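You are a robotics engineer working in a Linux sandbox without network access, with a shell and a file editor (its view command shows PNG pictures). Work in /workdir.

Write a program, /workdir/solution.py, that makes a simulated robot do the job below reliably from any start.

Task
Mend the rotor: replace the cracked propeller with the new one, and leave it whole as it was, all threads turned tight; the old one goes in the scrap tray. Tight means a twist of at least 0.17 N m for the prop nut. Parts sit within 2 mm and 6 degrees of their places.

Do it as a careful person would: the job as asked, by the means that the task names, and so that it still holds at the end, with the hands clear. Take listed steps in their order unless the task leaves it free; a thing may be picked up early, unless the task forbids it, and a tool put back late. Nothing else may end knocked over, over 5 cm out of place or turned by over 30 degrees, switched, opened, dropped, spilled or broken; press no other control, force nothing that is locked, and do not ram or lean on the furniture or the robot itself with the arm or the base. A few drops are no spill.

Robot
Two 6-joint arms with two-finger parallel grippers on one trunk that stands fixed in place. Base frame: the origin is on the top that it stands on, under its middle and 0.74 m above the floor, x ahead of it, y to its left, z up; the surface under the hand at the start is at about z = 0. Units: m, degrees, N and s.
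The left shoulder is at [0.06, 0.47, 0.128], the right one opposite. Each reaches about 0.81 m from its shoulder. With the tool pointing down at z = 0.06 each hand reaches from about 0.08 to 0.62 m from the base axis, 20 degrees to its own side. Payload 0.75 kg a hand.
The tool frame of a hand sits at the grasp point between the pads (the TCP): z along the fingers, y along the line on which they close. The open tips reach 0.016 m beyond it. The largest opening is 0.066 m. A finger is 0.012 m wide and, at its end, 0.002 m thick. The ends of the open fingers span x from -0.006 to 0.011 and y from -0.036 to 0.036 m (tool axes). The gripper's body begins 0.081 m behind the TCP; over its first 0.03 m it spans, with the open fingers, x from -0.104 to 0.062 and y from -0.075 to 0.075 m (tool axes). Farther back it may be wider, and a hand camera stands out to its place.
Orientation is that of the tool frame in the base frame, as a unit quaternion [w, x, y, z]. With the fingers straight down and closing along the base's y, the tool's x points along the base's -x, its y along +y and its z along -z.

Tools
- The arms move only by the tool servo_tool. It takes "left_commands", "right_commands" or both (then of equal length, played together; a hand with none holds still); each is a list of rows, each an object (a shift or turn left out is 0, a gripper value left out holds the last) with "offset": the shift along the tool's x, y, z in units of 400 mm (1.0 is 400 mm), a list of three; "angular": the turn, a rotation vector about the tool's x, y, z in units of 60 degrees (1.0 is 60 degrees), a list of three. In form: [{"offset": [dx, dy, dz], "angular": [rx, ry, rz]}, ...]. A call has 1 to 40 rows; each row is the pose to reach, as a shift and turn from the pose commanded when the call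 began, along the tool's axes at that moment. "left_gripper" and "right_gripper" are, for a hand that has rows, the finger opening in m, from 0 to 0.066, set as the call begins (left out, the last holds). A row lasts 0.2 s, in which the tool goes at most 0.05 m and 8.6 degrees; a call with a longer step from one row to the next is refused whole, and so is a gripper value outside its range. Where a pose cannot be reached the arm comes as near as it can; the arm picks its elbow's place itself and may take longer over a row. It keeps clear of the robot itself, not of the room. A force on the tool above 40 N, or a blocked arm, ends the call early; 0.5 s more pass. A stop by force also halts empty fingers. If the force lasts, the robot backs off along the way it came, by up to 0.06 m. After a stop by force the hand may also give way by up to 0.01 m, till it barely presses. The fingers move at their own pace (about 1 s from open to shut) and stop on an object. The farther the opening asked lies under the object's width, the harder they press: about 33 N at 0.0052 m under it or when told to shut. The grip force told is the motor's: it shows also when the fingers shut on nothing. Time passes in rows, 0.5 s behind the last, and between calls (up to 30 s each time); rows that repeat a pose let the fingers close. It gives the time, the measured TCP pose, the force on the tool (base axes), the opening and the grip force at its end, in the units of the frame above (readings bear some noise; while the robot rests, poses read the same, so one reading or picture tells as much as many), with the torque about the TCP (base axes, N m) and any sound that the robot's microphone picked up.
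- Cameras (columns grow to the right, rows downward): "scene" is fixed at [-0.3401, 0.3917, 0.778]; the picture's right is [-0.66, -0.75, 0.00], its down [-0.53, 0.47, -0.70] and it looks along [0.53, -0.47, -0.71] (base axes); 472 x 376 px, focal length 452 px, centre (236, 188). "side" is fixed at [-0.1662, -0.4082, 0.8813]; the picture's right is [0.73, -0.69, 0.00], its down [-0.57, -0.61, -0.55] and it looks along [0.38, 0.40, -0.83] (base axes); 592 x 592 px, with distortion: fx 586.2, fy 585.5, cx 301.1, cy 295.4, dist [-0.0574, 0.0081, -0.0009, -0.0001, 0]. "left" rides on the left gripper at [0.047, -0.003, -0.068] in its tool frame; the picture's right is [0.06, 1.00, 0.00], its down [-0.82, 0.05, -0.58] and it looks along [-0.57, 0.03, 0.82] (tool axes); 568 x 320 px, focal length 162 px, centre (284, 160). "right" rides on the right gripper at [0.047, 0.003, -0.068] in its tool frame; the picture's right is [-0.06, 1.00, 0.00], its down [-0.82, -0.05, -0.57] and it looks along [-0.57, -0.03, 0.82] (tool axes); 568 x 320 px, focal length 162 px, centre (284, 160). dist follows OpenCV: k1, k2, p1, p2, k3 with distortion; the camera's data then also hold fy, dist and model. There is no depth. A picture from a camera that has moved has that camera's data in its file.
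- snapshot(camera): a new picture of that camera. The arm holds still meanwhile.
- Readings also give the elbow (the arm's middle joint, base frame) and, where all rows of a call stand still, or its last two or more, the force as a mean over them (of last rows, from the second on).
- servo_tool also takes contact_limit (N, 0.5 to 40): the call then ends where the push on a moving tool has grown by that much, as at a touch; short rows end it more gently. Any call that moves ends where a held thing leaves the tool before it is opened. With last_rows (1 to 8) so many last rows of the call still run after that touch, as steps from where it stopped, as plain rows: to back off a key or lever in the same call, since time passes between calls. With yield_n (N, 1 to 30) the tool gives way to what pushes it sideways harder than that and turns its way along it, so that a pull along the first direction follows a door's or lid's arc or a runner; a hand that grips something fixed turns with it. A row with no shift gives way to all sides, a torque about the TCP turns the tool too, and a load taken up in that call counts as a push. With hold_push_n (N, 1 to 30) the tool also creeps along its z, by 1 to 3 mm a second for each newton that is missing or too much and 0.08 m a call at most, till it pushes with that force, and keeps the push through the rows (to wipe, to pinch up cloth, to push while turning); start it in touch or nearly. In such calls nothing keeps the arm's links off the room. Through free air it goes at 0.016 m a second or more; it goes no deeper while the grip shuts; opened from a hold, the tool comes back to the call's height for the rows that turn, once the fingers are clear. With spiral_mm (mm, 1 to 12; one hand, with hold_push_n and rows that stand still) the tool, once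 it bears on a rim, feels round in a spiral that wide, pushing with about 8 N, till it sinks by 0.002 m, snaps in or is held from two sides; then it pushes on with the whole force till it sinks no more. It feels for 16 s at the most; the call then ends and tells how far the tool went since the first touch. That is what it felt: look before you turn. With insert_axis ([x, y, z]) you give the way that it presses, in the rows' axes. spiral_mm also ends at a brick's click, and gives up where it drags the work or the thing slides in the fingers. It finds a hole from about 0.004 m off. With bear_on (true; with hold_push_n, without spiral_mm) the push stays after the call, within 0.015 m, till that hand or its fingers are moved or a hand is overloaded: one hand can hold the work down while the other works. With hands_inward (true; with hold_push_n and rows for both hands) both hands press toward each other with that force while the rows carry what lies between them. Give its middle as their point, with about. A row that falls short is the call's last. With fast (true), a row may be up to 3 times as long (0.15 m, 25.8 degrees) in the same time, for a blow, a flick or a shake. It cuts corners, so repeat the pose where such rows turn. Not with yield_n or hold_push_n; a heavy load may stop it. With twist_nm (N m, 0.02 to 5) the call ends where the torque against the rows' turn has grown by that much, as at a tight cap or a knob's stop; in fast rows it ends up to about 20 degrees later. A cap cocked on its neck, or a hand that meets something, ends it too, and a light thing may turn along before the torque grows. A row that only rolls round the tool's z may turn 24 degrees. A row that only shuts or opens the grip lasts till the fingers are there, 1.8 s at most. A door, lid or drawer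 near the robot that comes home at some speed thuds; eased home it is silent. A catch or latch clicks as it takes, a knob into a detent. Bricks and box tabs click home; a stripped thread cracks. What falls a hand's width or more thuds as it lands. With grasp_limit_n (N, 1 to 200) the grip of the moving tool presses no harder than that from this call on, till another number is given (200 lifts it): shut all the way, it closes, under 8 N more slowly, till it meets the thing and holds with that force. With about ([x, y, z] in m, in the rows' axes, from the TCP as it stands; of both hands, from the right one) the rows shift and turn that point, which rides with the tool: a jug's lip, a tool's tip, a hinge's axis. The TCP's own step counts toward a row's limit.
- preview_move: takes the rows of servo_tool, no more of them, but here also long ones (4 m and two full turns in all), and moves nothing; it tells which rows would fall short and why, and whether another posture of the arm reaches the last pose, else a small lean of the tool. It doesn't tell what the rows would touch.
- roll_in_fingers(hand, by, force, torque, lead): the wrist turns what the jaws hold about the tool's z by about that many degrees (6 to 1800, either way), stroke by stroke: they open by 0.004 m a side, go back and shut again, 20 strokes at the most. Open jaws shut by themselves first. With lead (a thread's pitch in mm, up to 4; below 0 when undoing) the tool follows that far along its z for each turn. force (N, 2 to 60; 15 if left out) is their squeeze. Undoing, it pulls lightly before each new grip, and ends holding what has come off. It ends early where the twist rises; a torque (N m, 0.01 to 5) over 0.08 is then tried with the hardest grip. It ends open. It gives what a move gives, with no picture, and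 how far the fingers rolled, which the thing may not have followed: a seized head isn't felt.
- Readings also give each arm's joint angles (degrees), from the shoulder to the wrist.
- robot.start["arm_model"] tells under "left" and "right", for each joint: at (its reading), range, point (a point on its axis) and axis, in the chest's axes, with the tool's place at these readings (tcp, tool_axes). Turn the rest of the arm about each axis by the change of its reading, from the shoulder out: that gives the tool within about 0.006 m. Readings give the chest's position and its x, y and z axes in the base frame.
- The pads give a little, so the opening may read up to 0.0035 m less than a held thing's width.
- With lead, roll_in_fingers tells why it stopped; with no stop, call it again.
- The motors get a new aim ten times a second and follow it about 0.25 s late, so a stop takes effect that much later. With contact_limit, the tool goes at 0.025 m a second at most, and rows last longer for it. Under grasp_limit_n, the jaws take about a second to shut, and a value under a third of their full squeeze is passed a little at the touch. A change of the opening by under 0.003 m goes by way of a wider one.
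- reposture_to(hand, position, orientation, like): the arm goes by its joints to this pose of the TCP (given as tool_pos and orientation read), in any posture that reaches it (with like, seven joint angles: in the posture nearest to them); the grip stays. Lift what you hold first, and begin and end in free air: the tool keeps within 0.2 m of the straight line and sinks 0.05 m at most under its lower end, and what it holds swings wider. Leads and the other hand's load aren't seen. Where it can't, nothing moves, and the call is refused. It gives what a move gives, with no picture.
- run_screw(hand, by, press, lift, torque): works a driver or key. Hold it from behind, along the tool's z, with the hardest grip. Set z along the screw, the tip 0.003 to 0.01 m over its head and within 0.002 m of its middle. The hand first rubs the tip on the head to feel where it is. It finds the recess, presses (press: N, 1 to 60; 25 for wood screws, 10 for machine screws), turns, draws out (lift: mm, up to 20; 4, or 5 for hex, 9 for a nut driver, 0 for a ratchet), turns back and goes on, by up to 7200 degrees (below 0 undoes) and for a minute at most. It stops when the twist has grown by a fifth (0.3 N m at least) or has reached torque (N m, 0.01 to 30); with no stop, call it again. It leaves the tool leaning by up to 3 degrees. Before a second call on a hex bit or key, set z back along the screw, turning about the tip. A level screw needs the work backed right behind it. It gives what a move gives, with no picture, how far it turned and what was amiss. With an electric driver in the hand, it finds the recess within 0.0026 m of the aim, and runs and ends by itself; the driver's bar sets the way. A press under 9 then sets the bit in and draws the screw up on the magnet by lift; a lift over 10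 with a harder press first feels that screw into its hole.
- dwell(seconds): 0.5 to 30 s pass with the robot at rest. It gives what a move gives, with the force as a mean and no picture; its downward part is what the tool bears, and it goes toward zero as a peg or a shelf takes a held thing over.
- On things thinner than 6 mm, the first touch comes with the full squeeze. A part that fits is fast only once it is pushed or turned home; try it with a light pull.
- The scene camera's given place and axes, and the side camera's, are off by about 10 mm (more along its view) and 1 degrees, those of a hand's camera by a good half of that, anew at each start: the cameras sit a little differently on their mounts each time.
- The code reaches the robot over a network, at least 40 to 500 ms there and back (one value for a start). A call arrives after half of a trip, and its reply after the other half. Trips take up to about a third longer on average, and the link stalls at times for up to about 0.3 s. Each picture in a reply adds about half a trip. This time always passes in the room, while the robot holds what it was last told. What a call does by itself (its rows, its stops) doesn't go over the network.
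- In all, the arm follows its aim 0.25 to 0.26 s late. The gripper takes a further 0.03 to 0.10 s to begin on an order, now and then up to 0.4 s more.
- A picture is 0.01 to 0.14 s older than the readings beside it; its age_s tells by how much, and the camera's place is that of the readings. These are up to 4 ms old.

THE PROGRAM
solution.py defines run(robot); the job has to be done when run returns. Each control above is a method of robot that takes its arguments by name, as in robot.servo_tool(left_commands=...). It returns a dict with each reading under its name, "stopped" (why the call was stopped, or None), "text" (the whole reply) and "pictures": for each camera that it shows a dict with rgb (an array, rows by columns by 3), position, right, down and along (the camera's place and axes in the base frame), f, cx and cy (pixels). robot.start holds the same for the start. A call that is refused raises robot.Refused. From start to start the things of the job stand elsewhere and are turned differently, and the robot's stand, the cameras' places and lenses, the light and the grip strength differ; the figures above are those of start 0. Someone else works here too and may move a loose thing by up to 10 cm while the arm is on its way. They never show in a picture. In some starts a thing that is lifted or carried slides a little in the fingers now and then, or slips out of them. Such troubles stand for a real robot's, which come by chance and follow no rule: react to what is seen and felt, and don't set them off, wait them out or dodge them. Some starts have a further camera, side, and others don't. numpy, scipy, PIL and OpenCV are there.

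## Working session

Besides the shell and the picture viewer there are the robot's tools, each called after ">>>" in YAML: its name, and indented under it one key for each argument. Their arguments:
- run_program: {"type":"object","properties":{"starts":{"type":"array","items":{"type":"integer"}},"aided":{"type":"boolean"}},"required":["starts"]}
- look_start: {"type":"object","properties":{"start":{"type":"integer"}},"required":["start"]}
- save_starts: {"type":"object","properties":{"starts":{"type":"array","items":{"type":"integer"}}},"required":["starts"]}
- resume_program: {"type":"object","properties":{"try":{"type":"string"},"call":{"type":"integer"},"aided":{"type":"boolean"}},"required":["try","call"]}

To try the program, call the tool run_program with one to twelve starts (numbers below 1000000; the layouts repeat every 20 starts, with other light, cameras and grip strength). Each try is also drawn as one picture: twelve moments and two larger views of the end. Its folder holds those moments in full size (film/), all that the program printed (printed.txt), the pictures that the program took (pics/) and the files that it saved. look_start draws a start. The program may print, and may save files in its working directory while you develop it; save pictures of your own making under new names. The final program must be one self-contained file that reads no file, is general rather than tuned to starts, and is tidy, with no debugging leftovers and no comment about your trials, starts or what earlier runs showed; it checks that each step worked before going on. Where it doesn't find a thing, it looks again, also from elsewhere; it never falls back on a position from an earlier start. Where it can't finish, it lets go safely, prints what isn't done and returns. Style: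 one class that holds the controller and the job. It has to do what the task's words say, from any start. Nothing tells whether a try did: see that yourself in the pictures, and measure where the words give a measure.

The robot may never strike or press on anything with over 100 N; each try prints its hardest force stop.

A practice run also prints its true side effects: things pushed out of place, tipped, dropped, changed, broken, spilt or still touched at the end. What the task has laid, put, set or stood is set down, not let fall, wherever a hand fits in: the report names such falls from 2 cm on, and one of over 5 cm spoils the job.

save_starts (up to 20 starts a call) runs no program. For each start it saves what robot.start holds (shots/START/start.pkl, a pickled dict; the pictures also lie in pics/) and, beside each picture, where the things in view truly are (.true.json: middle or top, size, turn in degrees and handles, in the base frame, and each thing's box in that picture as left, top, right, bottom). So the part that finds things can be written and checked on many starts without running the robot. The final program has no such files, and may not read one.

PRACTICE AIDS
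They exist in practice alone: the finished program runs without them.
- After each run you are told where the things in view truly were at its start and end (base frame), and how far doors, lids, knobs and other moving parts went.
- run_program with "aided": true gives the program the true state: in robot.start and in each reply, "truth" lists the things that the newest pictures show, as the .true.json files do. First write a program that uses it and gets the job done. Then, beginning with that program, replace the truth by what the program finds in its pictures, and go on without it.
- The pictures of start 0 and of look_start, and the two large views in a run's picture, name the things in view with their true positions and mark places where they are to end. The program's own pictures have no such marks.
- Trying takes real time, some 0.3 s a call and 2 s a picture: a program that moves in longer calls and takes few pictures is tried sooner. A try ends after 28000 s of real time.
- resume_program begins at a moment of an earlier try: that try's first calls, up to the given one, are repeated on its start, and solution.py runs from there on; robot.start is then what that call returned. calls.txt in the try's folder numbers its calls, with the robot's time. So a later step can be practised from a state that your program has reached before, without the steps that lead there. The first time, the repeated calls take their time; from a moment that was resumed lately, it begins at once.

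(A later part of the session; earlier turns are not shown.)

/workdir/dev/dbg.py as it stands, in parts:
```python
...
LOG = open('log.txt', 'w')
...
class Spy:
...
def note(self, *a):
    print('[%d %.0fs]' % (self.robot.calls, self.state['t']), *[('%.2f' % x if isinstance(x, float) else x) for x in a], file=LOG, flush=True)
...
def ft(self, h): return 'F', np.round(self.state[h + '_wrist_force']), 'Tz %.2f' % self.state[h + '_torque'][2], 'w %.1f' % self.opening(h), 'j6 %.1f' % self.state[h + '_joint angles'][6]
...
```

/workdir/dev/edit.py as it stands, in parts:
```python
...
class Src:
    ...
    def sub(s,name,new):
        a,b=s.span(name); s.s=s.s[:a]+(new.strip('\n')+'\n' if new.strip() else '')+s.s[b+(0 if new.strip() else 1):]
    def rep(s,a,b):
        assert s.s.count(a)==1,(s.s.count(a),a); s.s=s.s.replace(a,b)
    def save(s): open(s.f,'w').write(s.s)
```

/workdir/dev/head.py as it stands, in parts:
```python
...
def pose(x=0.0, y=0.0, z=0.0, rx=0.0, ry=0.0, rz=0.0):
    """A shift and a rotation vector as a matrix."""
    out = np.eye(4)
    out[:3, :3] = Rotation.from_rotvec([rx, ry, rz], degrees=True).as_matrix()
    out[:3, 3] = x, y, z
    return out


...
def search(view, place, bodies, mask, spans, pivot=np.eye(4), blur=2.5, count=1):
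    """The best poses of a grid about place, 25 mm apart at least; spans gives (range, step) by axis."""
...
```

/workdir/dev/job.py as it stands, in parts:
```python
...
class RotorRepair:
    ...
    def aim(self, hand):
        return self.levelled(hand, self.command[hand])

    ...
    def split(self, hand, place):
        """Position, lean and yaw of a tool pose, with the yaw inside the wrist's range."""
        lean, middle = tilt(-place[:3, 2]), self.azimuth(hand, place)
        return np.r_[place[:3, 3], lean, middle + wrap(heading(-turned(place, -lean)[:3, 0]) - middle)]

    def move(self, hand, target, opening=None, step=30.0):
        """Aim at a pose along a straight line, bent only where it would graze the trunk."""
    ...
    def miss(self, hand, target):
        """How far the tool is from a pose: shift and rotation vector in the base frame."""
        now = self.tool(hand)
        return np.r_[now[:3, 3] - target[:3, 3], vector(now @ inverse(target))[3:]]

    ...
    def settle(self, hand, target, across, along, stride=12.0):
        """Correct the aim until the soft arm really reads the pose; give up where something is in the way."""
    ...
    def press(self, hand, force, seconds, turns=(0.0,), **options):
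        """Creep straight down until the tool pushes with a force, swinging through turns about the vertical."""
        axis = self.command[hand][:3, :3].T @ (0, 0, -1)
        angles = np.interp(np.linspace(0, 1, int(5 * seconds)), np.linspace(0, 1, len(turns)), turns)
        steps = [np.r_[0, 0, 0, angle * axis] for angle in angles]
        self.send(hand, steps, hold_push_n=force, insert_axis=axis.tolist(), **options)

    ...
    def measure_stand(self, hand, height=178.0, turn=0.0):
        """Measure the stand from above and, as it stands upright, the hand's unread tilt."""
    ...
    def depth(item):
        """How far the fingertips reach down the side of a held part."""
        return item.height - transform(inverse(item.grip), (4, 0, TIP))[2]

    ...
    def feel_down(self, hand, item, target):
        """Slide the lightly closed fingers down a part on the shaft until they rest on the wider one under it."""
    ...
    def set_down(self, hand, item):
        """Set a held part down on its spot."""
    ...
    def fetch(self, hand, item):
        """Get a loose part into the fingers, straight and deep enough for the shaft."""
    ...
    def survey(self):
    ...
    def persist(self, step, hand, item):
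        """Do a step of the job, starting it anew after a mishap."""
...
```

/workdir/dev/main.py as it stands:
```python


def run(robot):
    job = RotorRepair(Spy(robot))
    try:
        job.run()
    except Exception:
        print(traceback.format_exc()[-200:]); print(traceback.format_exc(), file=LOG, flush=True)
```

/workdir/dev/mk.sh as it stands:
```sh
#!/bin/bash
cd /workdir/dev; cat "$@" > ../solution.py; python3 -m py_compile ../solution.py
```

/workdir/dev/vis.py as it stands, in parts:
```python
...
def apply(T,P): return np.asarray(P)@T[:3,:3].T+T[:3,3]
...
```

View /tmp/m.png

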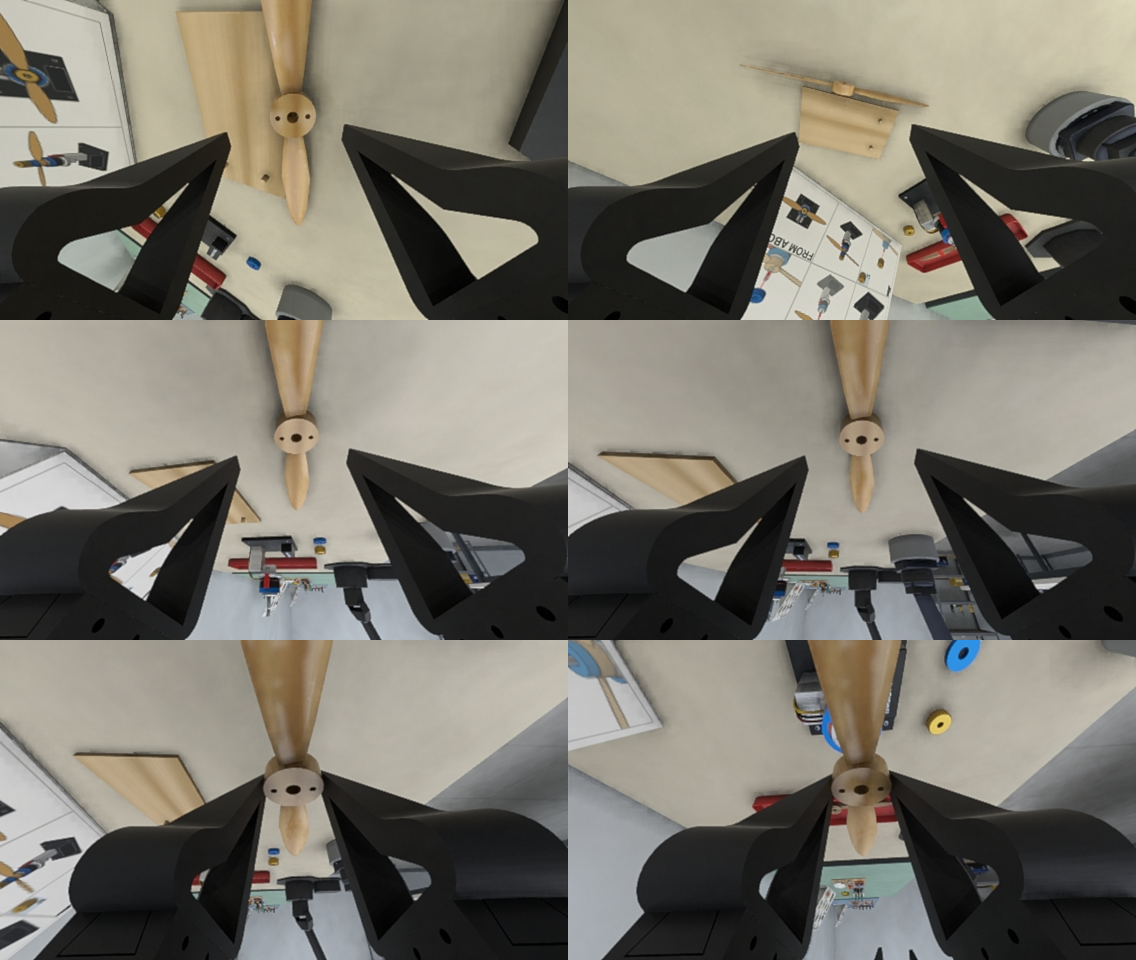

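```bash
cd /workdir; cat > solution.py <<'P'
import numpy as np
from PIL import Image
def run(robot):
    ims=[]
    def show(tag,o):
        s=robot.snapshot(camera='right'); ims.append(s['pictures']['right']['rgb'][60:240,150:430])
        t={x['name']:x for x in s['truth'] if 'centre' in x}
        print(tag,'w %.1f'%(o['right_opening']*1000),np.round(np.array(o['right_tool_pos'])*1000,1),np.round(o['right_wrist_force']),
              [(np.round(np.array(t[n]['centre'])*1000).tolist(),t[n]['tilt']) for n in ('new propeller','peg board') if n in t], (o['stopped'] or '')[:60])
    show('start',robot.start)
    for w in (42,38.5,35,31.5,28,22,0):
        o=robot.servo_tool(right_commands=[{}],right_gripper=w/1000); show(w,o)
    Image.fromarray(np.vstack([np.hstack(ims[:4]),np.hstack(ims[4:])])).save('steps.png')
P
```

```text
(no output)
```

>>> resume_program:
  try: "runs/041_start721"
  call: 183
  aided: true

```text
start 721: the program ran to its end; ended at 280 s after 15 calls; force stops 0; side effects: rotor new is still touched; picture: runs/042_start721/film.png
truly, at the start (base frame, m): new propeller middle [0.215, -0.311, 0.012], turned -57.0 degrees; prop washer middle [0.25, 0.01, 0.13], turned -90.0 degrees; prop nut middle [0.25, 0.01, 0.144], turned -90.0 degrees; cracked propeller middle [0.25, 0.01, 0.119], turned -90.0 degrees; scrap tray top [0.305, 0.26, 0.004], turned -90.0 degrees; scrap tray middle [0.305, 0.26, 0.014], turned -90.0 degrees; peg board middle [0.254, -0.269, 0.008], turned -65.0 degrees; leaflet middle [0.516, -0.077, 0.133], turned -93.0 degrees
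truly, at the end (base frame, m): new propeller middle [0.218, -0.313, 0.018], turned -56.0 degrees; prop washer middle [0.13, 0.003, 0.005], turned -109.0 degrees; prop nut middle [0.368, 0.079, 0.01], turned 124.0 degrees; cracked propeller middle [0.303, 0.256, 0.011], turned 0.0 degrees; scrap tray top [0.305, 0.26, 0.004], turned -90.0 degrees; peg board middle [0.262, -0.262, 0.008], turned -61.0 degrees; scrap tray middle [0.305, 0.26, 0.014], turned -90.0 degrees; leaflet middle [0.516, -0.077, 0.133], turned -93.0 degrees
start w 45.8 [ 215.8 -303.2   25.9] [0. 1. 4.] [([210.0, -317.0, 17.0], 90), ([254.0, -269.0, 8.0], 0)] 
42 w 41.7 [ 216.  -303.7   25.8] [0. 1. 2.] [([211.0, -316.0, 17.0], 90), ([254.0, -269.0, 8.0], 0)] 
38.5 w 38.6 [ 216.  -303.9   25.5] [ 1. -1.  1.] [([212.0, -315.0, 17.0], 90), ([254.0, -269.0, 8.0], 0)] 
35 w 34.3 [ 215.6 -304.2   25.1] [-2.  2.  2.] [([214.0, -315.0, 17.0], 90), ([255.0, -269.0, 8.0], 0)] 
31.5 w 31.8 [ 216.  -304.2   25.2] [ 0. -0.  1.] [([216.0, -314.0, 17.0], 90), ([256.0, -268.0, 8.0], 0)] 
28 w 27.5 [ 215.4 -304.    25. ] [ 0. -1.  1.] [([217.0, -313.0, 17.0], 90), ([257.0, -267.0, 8.0], 0)] 
22 w 21.3 [ 215.  -304.1   24.8] [-0. -1. -0.] [([218.0, -312.0, 17.0], 90), ([258.0, -266.0, 8.0], 0)] 
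0 w 12.7 [ 215.6 -304.3   24.9] [1. 2. 1.] [([218.0, -313.0, 18.0], 114), ([262.0, -262.0, 8.0], 0)]
```

```bash
cd /workdir; cat > solution.py <<'P'
import numpy as np
from PIL import Image
def run(robot):
    def show(tag,o):
        s=robot.snapshot(camera='right'); Image.fromarray(s['pictures']['right']['rgb']).save('s%s.png'%tag)
        t={x['name']:x for x in s['truth'] if 'centre' in x}
        print(tag,'w %.1f'%(o['right_opening']*1000),np.round(np.array(o['right_tool_pos'])*1000,1),np.round(o['right_wrist_force']),
              [(np.round(np.array(t[n]['centre'])*1000).tolist(),t[n]['tilt']) for n in ('new propeller',) if n in t], (o['stopped'] or '')[:90])
    show('start',robot.start)
    if robot.start['t'] > 275:
        for w in (42,38.5,35,31.5,0):
            o=robot.servo_tool(right_commands=[{}],right_gripper=w/1000); show(w,o)
P
```

```text
(no output)
```

>>> resume_program:
  try: "runs/041_start721"
  call: 181
  aided: true

```text
start 721: the program ran to its end; ended at 267 s after 1 calls; force stops 0; side effects: none; picture: runs/043_start721/film.png
truly, at the start (base frame, m): new propeller middle [0.215, -0.311, 0.012], turned -57.0 degrees; prop washer middle [0.25, 0.01, 0.13], turned -90.0 degrees; prop nut middle [0.25, 0.01, 0.144], turned -90.0 degrees; cracked propeller middle [0.25, 0.01, 0.119], turned -90.0 degrees; scrap tray top [0.305, 0.26, 0.004], turned -90.0 degrees; scrap tray middle [0.305, 0.26, 0.014], turned -90.0 degrees; peg board middle [0.254, -0.269, 0.008], turned -65.0 degrees; leaflet middle [0.516, -0.077, 0.133], turned -93.0 degrees
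truly, at the end (base frame, m): new propeller middle [0.209, -0.316, 0.017], turned -58.0 degrees; prop washer middle [0.13, 0.003, 0.005], turned -109.0 degrees; prop nut middle [0.368, 0.079, 0.01], turned 124.0 degrees; cracked propeller middle [0.303, 0.256, 0.011], turned 0.0 degrees; scrap tray top [0.305, 0.26, 0.004], turned -90.0 degrees; peg board middle [0.254, -0.269, 0.008], turned -65.0 degrees; scrap tray middle [0.305, 0.26, 0.014], turned -90.0 degrees; leaflet middle [0.516, -0.077, 0.133], turned -93.0 degrees
start w 46.1 [ 214.9 -304.3   30.4] [-1.  1.  5.] [([211.0, -314.0, 18.0], 71)]
```

>>> resume_program:
  try: "runs/041_start713"
  call: 183
  aided: true

```text
start 713: the program ran to its end; ended at 290 s after 11 calls; force stops 0; side effects: rotor new is still touched; picture: runs/044_start713/film.png
truly, at the start (base frame, m): new propeller middle [0.195, -0.284, 0.007], turned -97.0 degrees; prop washer middle [0.3, 0.06, 0.13], turned -90.0 degrees; prop nut middle [0.3, 0.06, 0.144], turned -90.0 degrees; cracked propeller middle [0.3, 0.06, 0.119], turned -90.0 degrees; scrap tray top [0.355, 0.31, 0.004], turned -90.0 degrees; peg board middle [0.33, -0.18, 0.008], turned -90.0 degrees; scrap tray middle [0.355, 0.31, 0.014], turned -90.0 degrees; leaflet middle [0.572, -0.137, 0.133], turned -111.0 degrees
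truly, at the end (base frame, m): new propeller middle [0.19, -0.283, 0.007], turned -97.0 degrees; prop washer middle [0.179, 0.039, 0.005], turned -122.0 degrees; prop nut middle [0.179, 0.111, 0.01], turned 103.0 degrees; cracked propeller middle [0.35, 0.306, 0.011], turned 1.0 degrees; scrap tray top [0.355, 0.308, 0.004], turned -90.0 degrees; peg board middle [0.33, -0.18, 0.008], turned -90.0 degrees; scrap tray middle [0.355, 0.308, 0.014], turned -90.0 degrees; leaflet middle [0.572, -0.137, 0.133], turned -111.0 degrees
start w 46.1 [ 194.5 -282.4   18.9] [-2. -5. 14.] [([195.0, -284.0, 7.0], 0)] 
42 w 42.7 [ 192.8 -282.3   18.6] [-4. -9. 27.] [([195.0, -284.0, 7.0], 0)] 
38.5 w 39.8 [ 191.5 -282.    18.4] [-7. -9. 28.] [([195.0, -284.0, 7.0], 0)] 
35 w 37.0 [ 190.3 -282.    18.3] [-8. -6. 25.] [([192.0, -284.0, 7.0], 0)] 
31.5 w 34.7 [ 189.9 -281.9   18.3] [-11.  -5.  19.] [([191.0, -283.0, 7.0], 0)] 
0 w 31.9 [ 190.1 -281.8   18.4] [-7. -2. 14.] [([190.0, -283.0, 7.0], 0)]
```

```bash
cd /workdir/dev; cp job.py job_v5.py; cat edit.py; grep -n "def seize" -A26 job.py; grep -n "def settle" -A22 job.py
```

```text
import re
class Src:
    def __init__(s,f='/workdir/dev/job.py'): s.f=f; s.s=open(f).read()
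    def span(s,name):
        m=re.search(r'(    @staticmethod\n)?    def %s\(.*?(?=\n    (def |@static|# ---)|\Z)'%name,s.s,re.S); return m.start(),m.end()
    def sub(s,name,new):
        a,b=s.span(name); s.s=s.s[:a]+(new.strip('\n')+'\n' if new.strip() else '')+s.s[b+(0 if new.strip() else 1):]
    def rep(s,a,b):
        assert s.s.count(a)==1,(s.s.count(a),a); s.s=s.s.replace(a,b)
    def save(s): open(s.f,'w').write(s.s)
527:    def seize(self, hand, item, place):
528-        """Close the fingers, which are open over a part, on it, as deep as what lies under it allows."""
529-        target = place @ inverse(item.grip)
530-        if item.state == 'on' and item is not self.nut:
531-            self.feel_down(hand, item, target)
532-        else:
533-            flat = abs(place[2, 2]) > 0.8
534-            self.settle(hand, pose(z=4.5 * flat) @ target, 0.9, 2.2)
535-            if item.state == 'loose' and flat:
536-                self.press(hand, 2, 2)
537-        if not self.grip(hand, 0, grasp_limit_n=200):
538-            self.grip(hand, 0)
539-        self.note('  seized', item.name, self.miss(hand, target), *self.ft(hand))
540-        if not self.holds(hand, item):
541-            self.withdraw(hand, item, item.state, 25)
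542-            raise RuntimeError(f'the fingers do not close on the {item.name}')
543-        item.grip, item.state = inverse(self.tool(hand)) @ place, 'held'
544-        item.grip[1, 3] -= transform(item.grip, (0, 0, item.height / 2))[1]
545-
546-    def withdraw(self, hand, item, state, height=45.0):
547-        """Let go of a part and lift the fingers clear of it."""
548-        if item.state == 'held':
549-            item.place = self.carried(hand, item)
550-        item.state = state
551-        self.grip(hand, item.width + 16)
552-        self.rise(hand, height, 4, height / 2, 12)
553-
134:    def settle(self, hand, target, across, along, stride=12.0):
135-        """Correct the aim until the soft arm really reads the pose; give up where something is in the way."""
136-        gain, before = 0.7, np.inf
137-        self.trace = []  # DEV
138-        for _ in range(18):
139-            miss = self.miss(hand, self.eased(hand, target))
140-            self.trace.append('%.1f/%.1f/%.1f' % (np.hypot(*miss[:2]), miss[2], np.linalg.norm(miss[3:])))  # DEV
141-            if np.hypot(*miss[:2]) < across and abs(miss[2]) < along and np.linalg.norm(miss[3:]) < 0.7 + across / 2:
142-                self.note('  settle', hand, *self.trace)
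143-                return True
144-            if np.linalg.norm(self.state[hand + '_wrist_force']) > 24 or abs(self.miss(hand, self.aim(hand))[2]) > 45:
145-                break
146-            stuck = abs(miss[2]) > along and abs(miss[2] - before) < 0.5
147-            gain, before = min(1.5 * gain, 2.0) if stuck else 0.7, miss[2]
148-            shift = np.clip(-miss[:3] * (0.7, 0.7, gain), -stride, stride)
149-            self.move(hand, pose(*shift) @ turned(self.aim(hand), -0.7 * miss[3:]))
150-        self.note('  UNSETTLED', hand, *self.trace, *self.ft(hand))
151-        return False
152-
153-    def rise(self, hand, height, across, along, stride=9.0):
154-        """Go straight up from rest; first take up the shoulder's friction, which would drag the hand inward."""
155-        target = pose(z=height) @ self.tool(hand)
156-        hinge = pose(*self.shoulder[hand], rz=self.azimuth(hand, target))
```

```bash
cd /workdir/dev; python3 - <<'P'
from edit import Src
S=Src()
S.rep('''        if item.state == 'on' and item is not self.nut:
            self.feel_down(hand, item, target)
        else:
            flat = abs(place[2, 2]) > 0.8
            self.settle(hand, pose(z=4.5 * flat) @ target, 0.9, 2.2)
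            if item.state == 'loose' and flat:
                self.press(hand, 2, 2)
''','''        if item.state == 'loose':
            self.touch_down(hand, place[:3, 2], target)
        elif item is self.nut:
            self.settle(hand, pose(z=4.5) @ target, 0.9, 2.2)
        else:
            self.feel_down(hand, item, target)
''')
S.rep('''    def seize(self, hand, item, place):''','''    def touch_down(self, hand, axis, target):
        """Lower the open fingers along a loose part's axis until they touch; then take the arm's weight off them."""
        if axis[2] < 0.993:
            self.settle(hand, pose(*17 * axis) @ target, 1.2, 2.5)
        self.settle(hand, pose(*4.5 * axis) @ target, 0.9, 2.2)
        sag = -self.miss(hand, self.aim(hand))[2]
        self.press(hand, 2, 2)
        self.note('  touched', sag, self.miss(hand, target), *self.ft(hand))
        if sag > 1:
            self.move(hand, pose(z=sag) @ self.aim(hand))
            self.note('  relieved', self.miss(hand, target), *self.ft(hand))

    def seize(self, hand, item, place):''')
S.save()
P
cat > pick.py <<'P'

_clear = RotorRepair.clear
def clear(self, *a):
    s, self.old.state = self.old.state, 'loose'
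    try: return _clear(self, *a)
    finally: self.old.state = s
def run(robot):
    job = RotorRepair(Spy(robot))
    try:
        job.survey(); RotorRepair.clear = clear
        def step(hand, item):
            job.measure_stand(hand); job.fetch(hand, item)
        job.persist(step, 'right', job.new)
        job.note('FETCHED depth', job.depth(job.new))
        job.set_down('right', job.new)
    except Exception:
        print(traceback.format_exc()[-200:]); print(traceback.format_exc(), file=LOG, flush=True)
P
cat > picks.py <<'P'
import sys,re
for d in sys.argv[1:]:
    L=open(d+'/log.txt').read().split('\n'); print(d[5:],end=' ')
    for i,l in enumerate(L):
        if re.search(r'\] part new',l): t=re.search(r'true\(.* t(\d+)\)',l); tilt=t.group(1) if t else '?'
        if 'touched' in l: print('| t'+tilt, re.sub(r' +',' ',L[i-1].split('right')[-1])[-44:], 'sag',l.split('touched')[1].split()[0],'F',re.search(r'F (\[.*?\])',l).group(1).replace(' ',''),end=' ')
        if 'relieved' in l: print('->',re.search(r'F (\[.*?\])',l).group(1).replace(' ',''),end=' ')
        if 'seized' in l: print('z',l.split('[')[2].split()[2],'F',re.search(r'F (\[.*?\])',l).group(1).replace(' ',''),'w',l.split(' w ')[1].split()[0],end=' ')
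        if 'MISHAP' in l: print('MISHAP',l.split('MISHAP')[1][:30],end=' ')
        if 'passed its limit' in l: print('STOP',re.search(r'at (\d+) N',l).group(1),end=' ')
        if 'FETCHED' in l: print('depth',l.split()[-1],end='')
    print()
P
./mk.sh head.py job.py dbg.py pick.py
```

```text
(no output)
```

>>> run_program:
  starts: [721,701,741,761,713,733,724,728,716,717]
  aided: true

```text
start 721: the program ran to its end; ended at 104 s after 77 calls; force stops 0; side effects: none; picture: runs/045_start721/film.png
truly, at the start (base frame, m): new propeller middle [0.215, -0.311, 0.012], turned -57.0 degrees; prop washer middle [0.25, 0.01, 0.13], turned -90.0 degrees; prop nut middle [0.25, 0.01, 0.144], turned -90.0 degrees; cracked propeller middle [0.25, 0.01, 0.119], turned -90.0 degrees; scrap tray top [0.305, 0.26, 0.004], turned -90.0 degrees; scrap tray middle [0.305, 0.26, 0.014], turned -90.0 degrees; peg board middle [0.254, -0.269, 0.008], turned -65.0 degrees; leaflet middle [0.516, -0.077, 0.133], turned -93.0 degrees
truly, at the end (base frame, m): new propeller middle [0.208, -0.31, 0.01], turned -59.0 degrees; prop washer middle [0.25, 0.01, 0.13], turned -90.0 degrees; prop nut middle [0.25, 0.01, 0.144], turned -90.0 degrees; cracked propeller middle [0.25, 0.01, 0.119], turned -90.0 degrees; scrap tray top [0.305, 0.26, 0.004], turned -90.0 degrees; peg board middle [0.254, -0.269, 0.008], turned -64.0 degrees; scrap tray middle [0.305, 0.26, 0.014], turned -90.0 degrees; leaflet middle [0.516, -0.077, 0.133], turned -93.0 degrees

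start 701: the program ran to its end; ended at 128 s after 76 calls; force stops 0; side effects: none; picture: runs/045_start701/film.png
truly, at the start (base frame, m): new propeller middle [0.215, -0.311, 0.012], turned -57.0 degrees; prop washer middle [0.25, 0.01, 0.13], turned -90.0 degrees; prop nut middle [0.25, 0.01, 0.144], turned -90.0 degrees; cracked propeller middle [0.25, 0.01, 0.119], turned -90.0 degrees; scrap tray top [0.305, 0.26, 0.004], turned -90.0 degrees; leaflet middle [0.516, -0.077, 0.133], turned -93.0 degrees; peg board middle [0.254, -0.269, 0.008], turned -65.0 degrees; scrap tray middle [0.305, 0.26, 0.014], turned -90.0 degrees
truly, at the end (base frame, m): new propeller middle [0.208, -0.308, 0.011], turned -55.0 degrees; prop washer middle [0.25, 0.01, 0.13], turned -90.0 degrees; prop nut middle [0.25, 0.01, 0.144], turned -90.0 degrees; cracked propeller middle [0.25, 0.01, 0.119], turned -90.0 degrees; scrap tray top [0.305, 0.26, 0.004], turned -90.0 degrees; peg board middle [0.254, -0.269, 0.008], turned -65.0 degrees; scrap tray middle [0.305, 0.26, 0.014], turned -90.0 degrees; leaflet middle [0.516, -0.077, 0.133], turned -93.0 degrees

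start 741: the program ran to its end; ended at 138 s after 75 calls; force stops 0; side effects: none; picture: runs/045_start741/film.png
truly, at the start (base frame, m): new propeller middle [0.215, -0.311, 0.012], turned -57.0 degrees; prop washer middle [0.25, 0.01, 0.13], turned -90.0 degrees; prop nut middle [0.25, 0.01, 0.144], turned -90.0 degrees; cracked propeller middle [0.25, 0.01, 0.119], turned -90.0 degrees; scrap tray top [0.305, 0.26, 0.004], turned -90.0 degrees; scrap tray middle [0.305, 0.26, 0.014], turned -90.0 degrees; leaflet middle [0.516, -0.077, 0.133], turned -93.0 degrees; peg board middle [0.254, -0.269, 0.008], turned -65.0 degrees
truly, at the end (base frame, m): new propeller middle [0.222, -0.302, 0.013], turned -57.0 degrees; prop washer middle [0.25, 0.01, 0.13], turned -90.0 degrees; prop nut middle [0.25, 0.01, 0.144], turned -90.0 degrees; cracked propeller middle [0.25, 0.01, 0.119], turned -90.0 degrees; scrap tray top [0.305, 0.26, 0.004], turned -90.0 degrees; peg board middle [0.254, -0.269, 0.008], turned -65.0 degrees; scrap tray middle [0.305, 0.26, 0.014], turned -90.0 degrees; leaflet middle [0.516, -0.077, 0.133], turned -93.0 degrees

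start 761: the program ran to its end; ended at 121 s after 75 calls; force stops 0; side effects: none; picture: runs/045_start761/film.png
truly, at the start (base frame, m): new propeller middle [0.215, -0.311, 0.012], turned -57.0 degrees; prop washer middle [0.25, 0.01, 0.13], turned -90.0 degrees; prop nut middle [0.25, 0.01, 0.144], turned -90.0 degrees; cracked propeller middle [0.25, 0.01, 0.119], turned -90.0 degrees; scrap tray top [0.305, 0.26, 0.004], turned -90.0 degrees; peg board middle [0.254, -0.269, 0.008], turned -65.0 degrees; leaflet middle [0.516, -0.077, 0.133], turned -93.0 degrees; scrap tray middle [0.305, 0.26, 0.014], turned -90.0 degrees
truly, at the end (base frame, m): new propeller middle [0.217, -0.304, 0.013], turned -58.0 degrees; prop washer middle [0.25, 0.01, 0.13], turned -90.0 degrees; prop nut middle [0.25, 0.01, 0.144], turned -90.0 degrees; cracked propeller middle [0.25, 0.01, 0.119], turned -90.0 degrees; scrap tray top [0.305, 0.26, 0.004], turned -90.0 degrees; peg board middle [0.254, -0.269, 0.008], turned -64.0 degrees; scrap tray middle [0.305, 0.26, 0.014], turned -90.0 degrees; leaflet middle [0.516, -0.077, 0.133], turned -93.0 degrees

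start 713: the program ran to its end; ended at 101 s after 73 calls; force stops 0; side effects: none; picture: runs/045_start713/film.png
truly, at the start (base frame, m): new propeller middle [0.195, -0.284, 0.007], turned -97.0 degrees; prop washer middle [0.3, 0.06, 0.13], turned -90.0 degrees; prop nut middle [0.3, 0.06, 0.144], turned -90.0 degrees; cracked propeller middle [0.3, 0.06, 0.119], turned -90.0 degrees; scrap tray top [0.355, 0.31, 0.004], turned -90.0 degrees; peg board middle [0.33, -0.18, 0.008], turned -90.0 degrees; scrap tray middle [0.355, 0.31, 0.014], turned -90.0 degrees; leaflet middle [0.572, -0.137, 0.133], turned -111.0 degrees
truly, at the end (base frame, m): new propeller middle [0.195, -0.284, 0.007], turned -97.0 degrees; prop washer middle [0.3, 0.06, 0.13], turned -90.0 degrees; prop nut middle [0.3, 0.06, 0.144], turned -90.0 degrees; cracked propeller middle [0.3, 0.06, 0.119], turned -90.0 degrees; scrap tray top [0.355, 0.31, 0.004], turned -90.0 degrees; peg board middle [0.33, -0.18, 0.008], turned -90.0 degrees; scrap tray middle [0.355, 0.31, 0.014], turned -90.0 degrees; leaflet middle [0.572, -0.137, 0.133], turned -111.0 degrees

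start 733: the program ran to its end; ended at 113 s after 72 calls; force stops 0; side effects: none; picture: runs/045_start733/film.png
truly, at the start (base frame, m): new propeller middle [0.195, -0.284, 0.007], turned -97.0 degrees; prop washer middle [0.3, 0.06, 0.13], turned -90.0 degrees; prop nut middle [0.3, 0.06, 0.144], turned -90.0 degrees; cracked propeller middle [0.3, 0.06, 0.119], turned -90.0 degrees; scrap tray top [0.355, 0.31, 0.004], turned -90.0 degrees; peg board middle [0.33, -0.18, 0.008], turned -90.0 degrees; leaflet middle [0.572, -0.137, 0.133], turned -111.0 degrees; scrap tray middle [0.355, 0.31, 0.014], turned -90.0 degrees
truly, at the end (base frame, m): new propeller middle [0.201, -0.285, 0.007], turned -98.0 degrees; prop washer middle [0.3, 0.06, 0.13], turned -90.0 degrees; prop nut middle [0.3, 0.06, 0.144], turned -90.0 degrees; cracked propeller middle [0.3, 0.06, 0.119], turned -90.0 degrees; scrap tray top [0.355, 0.31, 0.004], turned -90.0 degrees; peg board middle [0.33, -0.18, 0.008], turned -90.0 degrees; scrap tray middle [0.355, 0.31, 0.014], turned -90.0 degrees; leaflet middle [0.572, -0.137, 0.133], turned -111.0 degrees

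start 724: the program ran to its end; ended at 100 s after 72 calls; force stops 0; side effects: none; picture: runs/045_start724/film.png
truly, at the start (base frame, m): new propeller middle [0.253, -0.274, 0.012], turned -136.0 degrees; prop washer middle [0.3, 0.06, 0.13], turned -90.0 degrees; prop nut middle [0.3, 0.06, 0.144], turned -90.0 degrees; cracked propeller middle [0.3, 0.06, 0.119], turned -90.0 degrees; scrap tray top [0.355, 0.31, 0.004], turned -90.0 degrees; scrap tray middle [0.355, 0.31, 0.014], turned -90.0 degrees; peg board middle [0.311, -0.202, 0.008], turned -107.0 degrees; leaflet middle [0.661, 0.139, 0.133], turned -91.0 degrees
truly, at the end (base frame, m): new propeller middle [0.254, -0.275, 0.012], turned -136.0 degrees; prop washer middle [0.3, 0.06, 0.13], turned -90.0 degrees; prop nut middle [0.3, 0.06, 0.144], turned -90.0 degrees; cracked propeller middle [0.3, 0.06, 0.119], turned -90.0 degrees; scrap tray top [0.355, 0.31, 0.004], turned -90.0 degrees; peg board middle [0.314, -0.203, 0.008], turned -106.0 degrees; scrap tray middle [0.355, 0.31, 0.014], turned -90.0 degrees

start 728: the program ran to its end; ended at 99 s after 63 calls; force stops 0; side effects: none; picture: runs/045_start728/film.png
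truly, at the start (base frame, m): new propeller middle [0.228, -0.301, 0.012], turned 91.0 degrees; prop washer middle [0.25, 0.01, 0.13], turned -90.0 degrees; prop nut middle [0.25, 0.01, 0.144], turned -90.0 degrees; cracked propeller middle [0.25, 0.01, 0.119], turned -90.0 degrees; scrap tray top [0.305, 0.26, 0.004], turned -90.0 degrees; peg board middle [0.231, -0.214, 0.008], turned -84.0 degrees; leaflet middle [0.511, -0.127, 0.133], turned -101.0 degrees; scrap tray middle [0.305, 0.26, 0.014], turned -90.0 degrees
truly, at the end (base frame, m): new propeller middle [0.236, -0.295, 0.012], turned 91.0 degrees; prop washer middle [0.25, 0.01, 0.13], turned -90.0 degrees; prop nut middle [0.25, 0.01, 0.144], turned -90.0 degrees; cracked propeller middle [0.25, 0.01, 0.119], turned -90.0 degrees; scrap tray top [0.305, 0.26, 0.004], turned -90.0 degrees; peg board middle [0.231, -0.214, 0.008], turned -84.0 degrees; leaflet middle [0.511, -0.127, 0.133], turned -101.0 degrees; scrap tray middle [0.305, 0.26, 0.014], turned -90.0 degrees

start 716: the program ran to its end; ended at 94 s after 63 calls; force stops 0; side effects: none; picture: runs/045_start716/film.png
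truly, at the start (base frame, m): new propeller middle [0.245, -0.204, 0.01], turned 114.0 degrees; prop washer middle [0.15, 0.01, 0.13], turned -90.0 degrees; prop nut middle [0.15, 0.01, 0.144], turned -90.0 degrees; cracked propeller middle [0.15, 0.01, 0.119], turned -90.0 degrees; scrap tray top [0.205, 0.26, 0.004], turned -90.0 degrees; leaflet middle [0.462, -0.12, 0.133], turned -93.0 degrees; peg board middle [0.18, -0.23, 0.008], turned -90.0 degrees; scrap tray middle [0.205, 0.26, 0.014], turned -90.0 degrees
truly, at the end (base frame, m): new propeller middle [0.252, -0.197, 0.007], turned 112.0 degrees; prop washer middle [0.15, 0.01, 0.13], turned -90.0 degrees; prop nut middle [0.15, 0.01, 0.144], turned -90.0 degrees; cracked propeller middle [0.15, 0.01, 0.119], turned -90.0 degrees; scrap tray top [0.205, 0.26, 0.004], turned -90.0 degrees; peg board middle [0.18, -0.23, 0.008], turned -90.0 degrees; leaflet middle [0.462, -0.12, 0.133], turned -93.0 degrees; scrap tray middle [0.205, 0.26, 0.014], turned -90.0 degrees

start 717: the program ran to its end; ended at 74 s after 61 calls; force stops 0; side effects: none; picture: runs/045_start717/film.png
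truly, at the start (base frame, m): new propeller middle [0.243, -0.265, 0.011], turned 62.0 degrees; prop washer middle [0.1, -0.09, 0.13], turned -90.0 degrees; prop nut middle [0.1, -0.09, 0.144], turned -90.0 degrees; cracked propeller middle [0.1, -0.09, 0.119], turned -90.0 degrees; scrap tray top [0.155, 0.16, 0.004], turned -90.0 degrees; leaflet middle [0.451, -0.138, 0.133], turned -94.0 degrees; peg board middle [0.173, -0.322, 0.008], turned -103.0 degrees
truly, at the end (base frame, m): new propeller middle [0.247, -0.266, 0.01], turned 62.0 degrees; prop washer middle [0.1, -0.09, 0.13], turned -90.0 degrees; prop nut middle [0.1, -0.09, 0.144], turned -90.0 degrees; cracked propeller middle [0.1, -0.09, 0.119], turned -90.0 degrees; scrap tray top [0.155, 0.16, 0.004], turned -90.0 degrees; peg board middle [0.172, -0.322, 0.008], turned -103.0 degrees; leaflet middle [0.451, -0.138, 0.133], turned -94.0 degrees; scrap tray middle [0.155, 0.16, 0.014], turned -90.0 degrees
```

```bash
cd /workdir; python3 dev/picks.py $(ls -d runs/045_start*)
```

```text
045_start701 | t21 .0/0.2 1.8/4.4/0.4 1.9/-0.7/0.1 0.8/-0.6/0.6 sag -2.87 F [-2.-2.6.] z 2.24 F [0.-2.-0.] w 31.8 depth 9.58
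045_start713 | t0 6.0/0.4 0.3/14.4/0.1 0.5/3.5/0.2 0.6/0.2/0.1 sag -5.62 F [2.-2.11.] z 1.93 F [0.1.5.] w 31.5 depth 10.37
045_start716 | t12  2.0/13.6/0.3 2.3/5.0/0.2 0.7/1.1/0.1 sag -6.64 F [0.0.6.] z 2.08 F [-2.-2.2.] w 31.8 depth 10.84
045_start717 | t15  3.9/12.7/0.3 1.6/4.5/0.2 0.3/1.5/0.4 sag -4.46 F [3.2.5.] z 2.43 F [2.0.2.] w 31.8 depth 10.93
045_start721 | t21 .5/0.1 1.1/0.1/0.1 1.1/-0.7/0.6 0.4/-1.1/0.6 sag -3.72 F [-2.-1.4.] z 2.78 F [-0.1.3.] w 31.6 depth 8.99
045_start724 | t5 1.7/0.5 0.6/11.8/0.2 1.6/4.4/0.4 0.2/0.6/0.1 sag -5.29 F [0.1.4.] z -2.32 F [1.0.8.] w 31.8 depth 14.65
045_start728 | t5 14.5/0.1 0.5/3.3/0.1 0.9/0.7/0.2 0.6/0.4/0.1 sag -4.52 F [-1.1.4.] z -0.96 F [0.1.4.] w 31.6 depth 13.14
045_start733 | t0 2.9/0.9 2.0/13.8/0.8 1.8/4.4/0.3 0.6/0.6/0.4 sag -5.61 F [-0.-4.12.] z 2. F [-3.-4.14.] w 31.7 depth 9.29
045_start741 | t21  4.0/12.1/0.3 2.3/4.1/0.6 0.9/1.2/0.5 sag -4.72 F [4.2.0.] z 3.45 F [0.1.0.] w 32.0 depth 8.12
045_start761 | t21  4.5/12.2/0.3 1.5/4.1/0.1 0.2/0.9/0.4 sag -5.07 F [3.3.1.] z 3.99 F [0.2.1.] w 31.8 depth 8.51
```

```bash
cd /workdir; cat > solution.py <<'P'
import numpy as np
from scipy.spatial.transform import Rotation
def run(robot):
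    def show(tag,o): print(tag,'w %.1f'%(o['right_opening']*1000),np.round(np.array(o['right_tool_pos'])*1000,1),np.round(o['right_wrist_force']), (o['stopped'] or '')[:90])
    o=robot.start; show('start',o)
    w,x,y,z=o['right_orientation']; up=Rotation.from_quat([x,y,z,w]).inv().apply([0,0,1])
    for k in range(2):
        o=robot.servo_tool(right_commands=[{'offset':(up*1.5/400).tolist()}]); show('up',o)
    o=robot.servo_tool(right_commands=[{}],right_gripper=0,grasp_limit_n=200); show('shut',o)
    o=robot.servo_tool(right_commands=[{}],right_gripper=0.046); show('open',o)
    for k in range(5):
        o=robot.servo_tool(right_commands=[{'offset':(up*1.5/400).tolist()}]); show('up',o)
P
```

```text
(no output)
```

>>> resume_program:
  try: "runs/041_start713"
  call: 183
  aided: true

```text
start 713: the program ran to its end; ended at 290 s after 9 calls; force stops 0; side effects: none; picture: runs/046_start713/film.png
truly, at the start (base frame, m): new propeller middle [0.195, -0.284, 0.007], turned -97.0 degrees; prop washer middle [0.3, 0.06, 0.13], turned -90.0 degrees; prop nut middle [0.3, 0.06, 0.144], turned -90.0 degrees; cracked propeller middle [0.3, 0.06, 0.119], turned -90.0 degrees; scrap tray top [0.355, 0.31, 0.004], turned -90.0 degrees; peg board middle [0.33, -0.18, 0.008], turned -90.0 degrees; scrap tray middle [0.355, 0.31, 0.014], turned -90.0 degrees; leaflet middle [0.572, -0.137, 0.133], turned -111.0 degrees
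truly, at the end (base frame, m): new propeller middle [0.192, -0.284, 0.007], turned -97.0 degrees; prop washer middle [0.179, 0.039, 0.005], turned -122.0 degrees; prop nut middle [0.179, 0.111, 0.01], turned 103.0 degrees; cracked propeller middle [0.35, 0.306, 0.011], turned 1.0 degrees; scrap tray top [0.355, 0.308, 0.004], turned -90.0 degrees; peg board middle [0.33, -0.18, 0.008], turned -90.0 degrees; scrap tray middle [0.355, 0.308, 0.014], turned -90.0 degrees; leaflet middle [0.572, -0.137, 0.133], turned -111.0 degrees
start w 46.1 [ 194.5 -282.4   18.9] [-2. -5. 14.] 
up w 46.1 [ 194.4 -282.4   18.9] [ 0. -4. 15.] 
up w 45.8 [ 194.5 -282.7   18.8] [4. 1. 5.] 
shut w 31.9 [ 192.2 -282.6   18.7] [1. 3. 4.] 
open w 45.1 [ 194.4 -283.2   18.6] [4. 2. 3.] 
up w 45.2 [ 194.4 -283.3   18.6] [ 2.  0. -0.] 
up w 45.2 [ 193.5 -283.7   18.8] [ 5.  3. -2.] 
up w 45.6 [ 192.2 -284.2   18.7] [ 3.  3. -4.] 
up w 45.6 [ 191.  -285.4   19.1] [ 2.  3. -6.] 
up w 45.6 [ 190.4 -285.9   20.5] [ 2.  3. -6.]
```

```bash
cd /workdir/dev; python3 - <<'P'
from edit import Src
S=Src()
S.sub('touch_down','''    def touch_down(self, hand, axis, target):
        """Lower the open fingers along a loose part's axis until they touch; then take the arm's weight off them."""
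        if axis[2] < 0.993:
            self.settle(hand, pose(*17 * axis) @ target, 1.2, 2.5)
        self.settle(hand, pose(*4.5 * axis) @ target, 0.9, 2.2)
        self.press(hand, 2, 2)
        self.note('  touched 0', self.miss(hand, target), *self.ft(hand))
        for _ in range(3):
            if self.state[hand + '_wrist_force'][2] > 8:
                self.move(hand, pose(z=2) @ self.aim(hand))
                self.note('  relieved', self.miss(hand, target), *self.ft(hand))
''')
S.save()
P
./mk.sh head.py job.py dbg.py main.py
```

```text
(no output)
```

>>> run_program:
  starts: [712,713,721,732,753,781,736,737]
  aided: true

```text
start 712: the program ran to its end; ended at 655 s after 393 calls; force stops 0; side effects: none; picture: runs/047_start712/film.png
truly, at the start (base frame, m): new propeller middle [0.312, -0.254, 0.013], turned -180.0 degrees; prop washer middle [0.3, -0.04, 0.13], turned -90.0 degrees; prop nut middle [0.3, -0.04, 0.144], turned -90.0 degrees; cracked propeller middle [0.3, -0.04, 0.119], turned -90.0 degrees; scrap tray top [0.355, 0.21, 0.004], turned -90.0 degrees; scrap tray middle [0.355, 0.21, 0.014], turned -90.0 degrees; peg board middle [0.316, -0.329, 0.008], turned -74.0 degrees; leaflet middle [0.639, -0.159, 0.133], turned -95.0 degrees
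truly, at the end (base frame, m): new propeller middle [0.3, -0.04, 0.119], turned -90.0 degrees; prop washer middle [0.3, -0.04, 0.13], turned -85.0 degrees; prop nut middle [0.3, -0.04, 0.144], turned 150.0 degrees; cracked propeller middle [0.361, 0.21, 0.011], turned -2.0 degrees; scrap tray top [0.354, 0.216, 0.004], turned -91.0 degrees; peg board middle [0.316, -0.324, 0.008], turned -74.0 degrees; scrap tray middle [0.354, 0.216, 0.014], turned -91.0 degrees

start 713: the program ran to its end; ended at 596 s after 404 calls; force stops 0; side effects: none; picture: runs/047_start713/film.png
truly, at the start (base frame, m): new propeller middle [0.195, -0.284, 0.007], turned -97.0 degrees; prop washer middle [0.3, 0.06, 0.13], turned -90.0 degrees; prop nut middle [0.3, 0.06, 0.144], turned -90.0 degrees; cracked propeller middle [0.3, 0.06, 0.119], turned -90.0 degrees; scrap tray top [0.355, 0.31, 0.004], turned -90.0 degrees; peg board middle [0.33, -0.18, 0.008], turned -90.0 degrees; scrap tray middle [0.355, 0.31, 0.014], turned -90.0 degrees; leaflet middle [0.572, -0.137, 0.133], turned -111.0 degrees
truly, at the end (base frame, m): new propeller middle [0.3, 0.06, 0.119], turned -90.0 degrees; prop washer middle [0.3, 0.06, 0.13], turned -92.0 degrees; prop nut middle [0.3, 0.06, 0.144], turned 167.0 degrees; cracked propeller middle [0.352, 0.3, 0.011], turned -1.0 degrees; scrap tray top [0.355, 0.302, 0.004], turned -90.0 degrees; scrap tray middle [0.355, 0.302, 0.014], turned -90.0 degrees; peg board middle [0.33, -0.18, 0.008], turned -90.0 degrees

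start 721: the program ran to its end; ended at 547 s after 364 calls; force stops 0; side effects: none; picture: runs/047_start721/film.png
truly, at the start (base frame, m): new propeller middle [0.215, -0.311, 0.012], turned -57.0 degrees; prop washer middle [0.25, 0.01, 0.13], turned -90.0 degrees; prop nut middle [0.25, 0.01, 0.144], turned -90.0 degrees; cracked propeller middle [0.25, 0.01, 0.119], turned -90.0 degrees; scrap tray top [0.305, 0.26, 0.004], turned -90.0 degrees; scrap tray middle [0.305, 0.26, 0.014], turned -90.0 degrees; peg board middle [0.254, -0.269, 0.008], turned -65.0 degrees; leaflet middle [0.516, -0.077, 0.133], turned -93.0 degrees
truly, at the end (base frame, m): new propeller middle [0.25, 0.01, 0.119], turned -90.0 degrees; prop washer middle [0.25, 0.01, 0.13], turned -107.0 degrees; prop nut middle [0.25, 0.01, 0.144], turned 128.0 degrees; cracked propeller middle [0.303, 0.255, 0.011], turned 0.0 degrees; scrap tray top [0.305, 0.26, 0.004], turned -90.0 degrees; peg board middle [0.254, -0.269, 0.008], turned -64.0 degrees; scrap tray middle [0.305, 0.26, 0.014], turned -90.0 degrees

start 732: the program ran to its end; ended at 674 s after 394 calls; force stops 0; side effects: none; picture: runs/047_start732/film.png
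truly, at the start (base frame, m): new propeller middle [0.312, -0.254, 0.013], turned -180.0 degrees; prop washer middle [0.3, -0.04, 0.13], turned -90.0 degrees; prop nut middle [0.3, -0.04, 0.144], turned -90.0 degrees; cracked propeller middle [0.3, -0.04, 0.119], turned -90.0 degrees; scrap tray top [0.355, 0.21, 0.004], turned -90.0 degrees; scrap tray middle [0.355, 0.21, 0.014], turned -90.0 degrees; peg board middle [0.316, -0.329, 0.008], turned -74.0 degrees; leaflet middle [0.639, -0.159, 0.133], turned -95.0 degrees
truly, at the end (base frame, m): new propeller middle [0.3, -0.04, 0.119], turned -91.0 degrees; prop washer middle [0.3, -0.04, 0.13], turned -87.0 degrees; prop nut middle [0.3, -0.04, 0.144], turned 110.0 degrees; cracked propeller middle [0.362, 0.21, 0.011], turned -1.0 degrees; scrap tray top [0.356, 0.215, 0.004], turned -90.0 degrees; peg board middle [0.316, -0.325, 0.008], turned -75.0 degrees; scrap tray middle [0.356, 0.215, 0.014], turned -90.0 degrees

start 753: the program ran to its end; ended at 605 s after 372 calls; force stops 0; side effects: none; picture: runs/047_start753/film.png
truly, at the start (base frame, m): new propeller middle [0.195, -0.284, 0.007], turned -97.0 degrees; prop washer middle [0.3, 0.06, 0.13], turned -90.0 degrees; prop nut middle [0.3, 0.06, 0.144], turned -90.0 degrees; cracked propeller middle [0.3, 0.06, 0.119], turned -90.0 degrees; scrap tray top [0.355, 0.31, 0.004], turned -90.0 degrees; peg board middle [0.33, -0.18, 0.008], turned -90.0 degrees; scrap tray middle [0.355, 0.31, 0.014], turned -90.0 degrees; leaflet middle [0.572, -0.137, 0.133], turned -111.0 degrees
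truly, at the end (base frame, m): new propeller middle [0.3, 0.06, 0.119], turned -90.0 degrees; prop washer middle [0.3, 0.06, 0.13], turned -93.0 degrees; prop nut middle [0.3, 0.06, 0.144], turned 170.0 degrees; cracked propeller middle [0.351, 0.306, 0.011], turned 1.0 degrees; scrap tray top [0.355, 0.31, 0.004], turned -90.0 degrees; scrap tray middle [0.355, 0.31, 0.014], turned -90.0 degrees; peg board middle [0.33, -0.18, 0.008], turned -90.0 degrees

start 781: the program ran to its end; ended at 623 s after 393 calls; force stops 0; side effects: none; picture: runs/047_start781/film.png
truly, at the start (base frame, m): new propeller middle [0.215, -0.311, 0.012], turned -57.0 degrees; prop washer middle [0.25, 0.01, 0.13], turned -90.0 degrees; prop nut middle [0.25, 0.01, 0.144], turned -90.0 degrees; cracked propeller middle [0.25, 0.01, 0.119], turned -90.0 degrees; scrap tray top [0.305, 0.26, 0.004], turned -90.0 degrees; leaflet middle [0.516, -0.077, 0.133], turned -93.0 degrees; peg board middle [0.254, -0.269, 0.008], turned -65.0 degrees; scrap tray middle [0.305, 0.26, 0.014], turned -90.0 degrees
truly, at the end (base frame, m): new propeller middle [0.25, 0.01, 0.119], turned -91.0 degrees; prop washer middle [0.25, 0.01, 0.13], turned -107.0 degrees; prop nut middle [0.25, 0.01, 0.144], turned 126.0 degrees; cracked propeller middle [0.302, 0.255, 0.011], turned 0.0 degrees; scrap tray top [0.305, 0.26, 0.004], turned -90.0 degrees; peg board middle [0.254, -0.269, 0.008], turned -64.0 degrees; scrap tray middle [0.305, 0.26, 0.014], turned -90.0 degrees

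start 736: the program ran to its end; ended at 491 s after 353 calls; force stops 0; side effects: none; picture: runs/047_start736/film.png
truly, at the start (base frame, m): new propeller middle [0.245, -0.204, 0.01], turned 114.0 degrees; prop washer middle [0.15, 0.01, 0.13], turned -90.0 degrees; prop nut middle [0.15, 0.01, 0.144], turned -90.0 degrees; cracked propeller middle [0.15, 0.01, 0.119], turned -90.0 degrees; scrap tray top [0.205, 0.26, 0.004], turned -90.0 degrees; leaflet middle [0.462, -0.12, 0.133], turned -93.0 degrees; scrap tray middle [0.205, 0.26, 0.014], turned -90.0 degrees; peg board middle [0.18, -0.23, 0.008], turned -90.0 degrees
truly, at the end (base frame, m): new propeller middle [0.15, 0.01, 0.119], turned 90.0 degrees; prop washer middle [0.15, 0.01, 0.13], turned -82.0 degrees; prop nut middle [0.15, 0.01, 0.144], turned 143.0 degrees; cracked propeller middle [0.205, 0.257, 0.011], turned 1.0 degrees; scrap tray top [0.205, 0.26, 0.004], turned -90.0 degrees; scrap tray middle [0.205, 0.26, 0.014], turned -90.0 degrees; peg board middle [0.18, -0.23, 0.008], turned -90.0 degrees; leaflet middle [0.462, -0.12, 0.133], turned -93.0 degrees

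start 737: the program ran to its end; ended at 625 s after 376 calls; force stops 0; side effects: none; picture: runs/047_start737/film.png
truly, at the start (base frame, m): new propeller middle [0.243, -0.265, 0.011], turned 62.0 degrees; prop washer middle [0.1, -0.09, 0.13], turned -90.0 degrees; prop nut middle [0.1, -0.09, 0.144], turned -90.0 degrees; cracked propeller middle [0.1, -0.09, 0.119], turned -90.0 degrees; scrap tray top [0.155, 0.16, 0.004], turned -90.0 degrees; leaflet middle [0.451, -0.138, 0.133], turned -94.0 degrees; peg board middle [0.173, -0.322, 0.008], turned -103.0 degrees
truly, at the end (base frame, m): new propeller middle [0.1, -0.09, 0.119], turned 90.0 degrees; prop washer middle [0.1, -0.09, 0.13], turned 17.0 degrees; prop nut middle [0.1, -0.09, 0.144], turned 171.0 degrees; cracked propeller middle [0.154, 0.159, 0.011], turned 0.0 degrees; scrap tray top [0.155, 0.16, 0.004], turned -90.0 degrees; peg board middle [0.173, -0.322, 0.008], turned -103.0 degrees; leaflet middle [0.451, -0.138, 0.133], turned -94.0 degrees; scrap tray middle [0.155, 0.16, 0.014], turned -90.0 degrees
```

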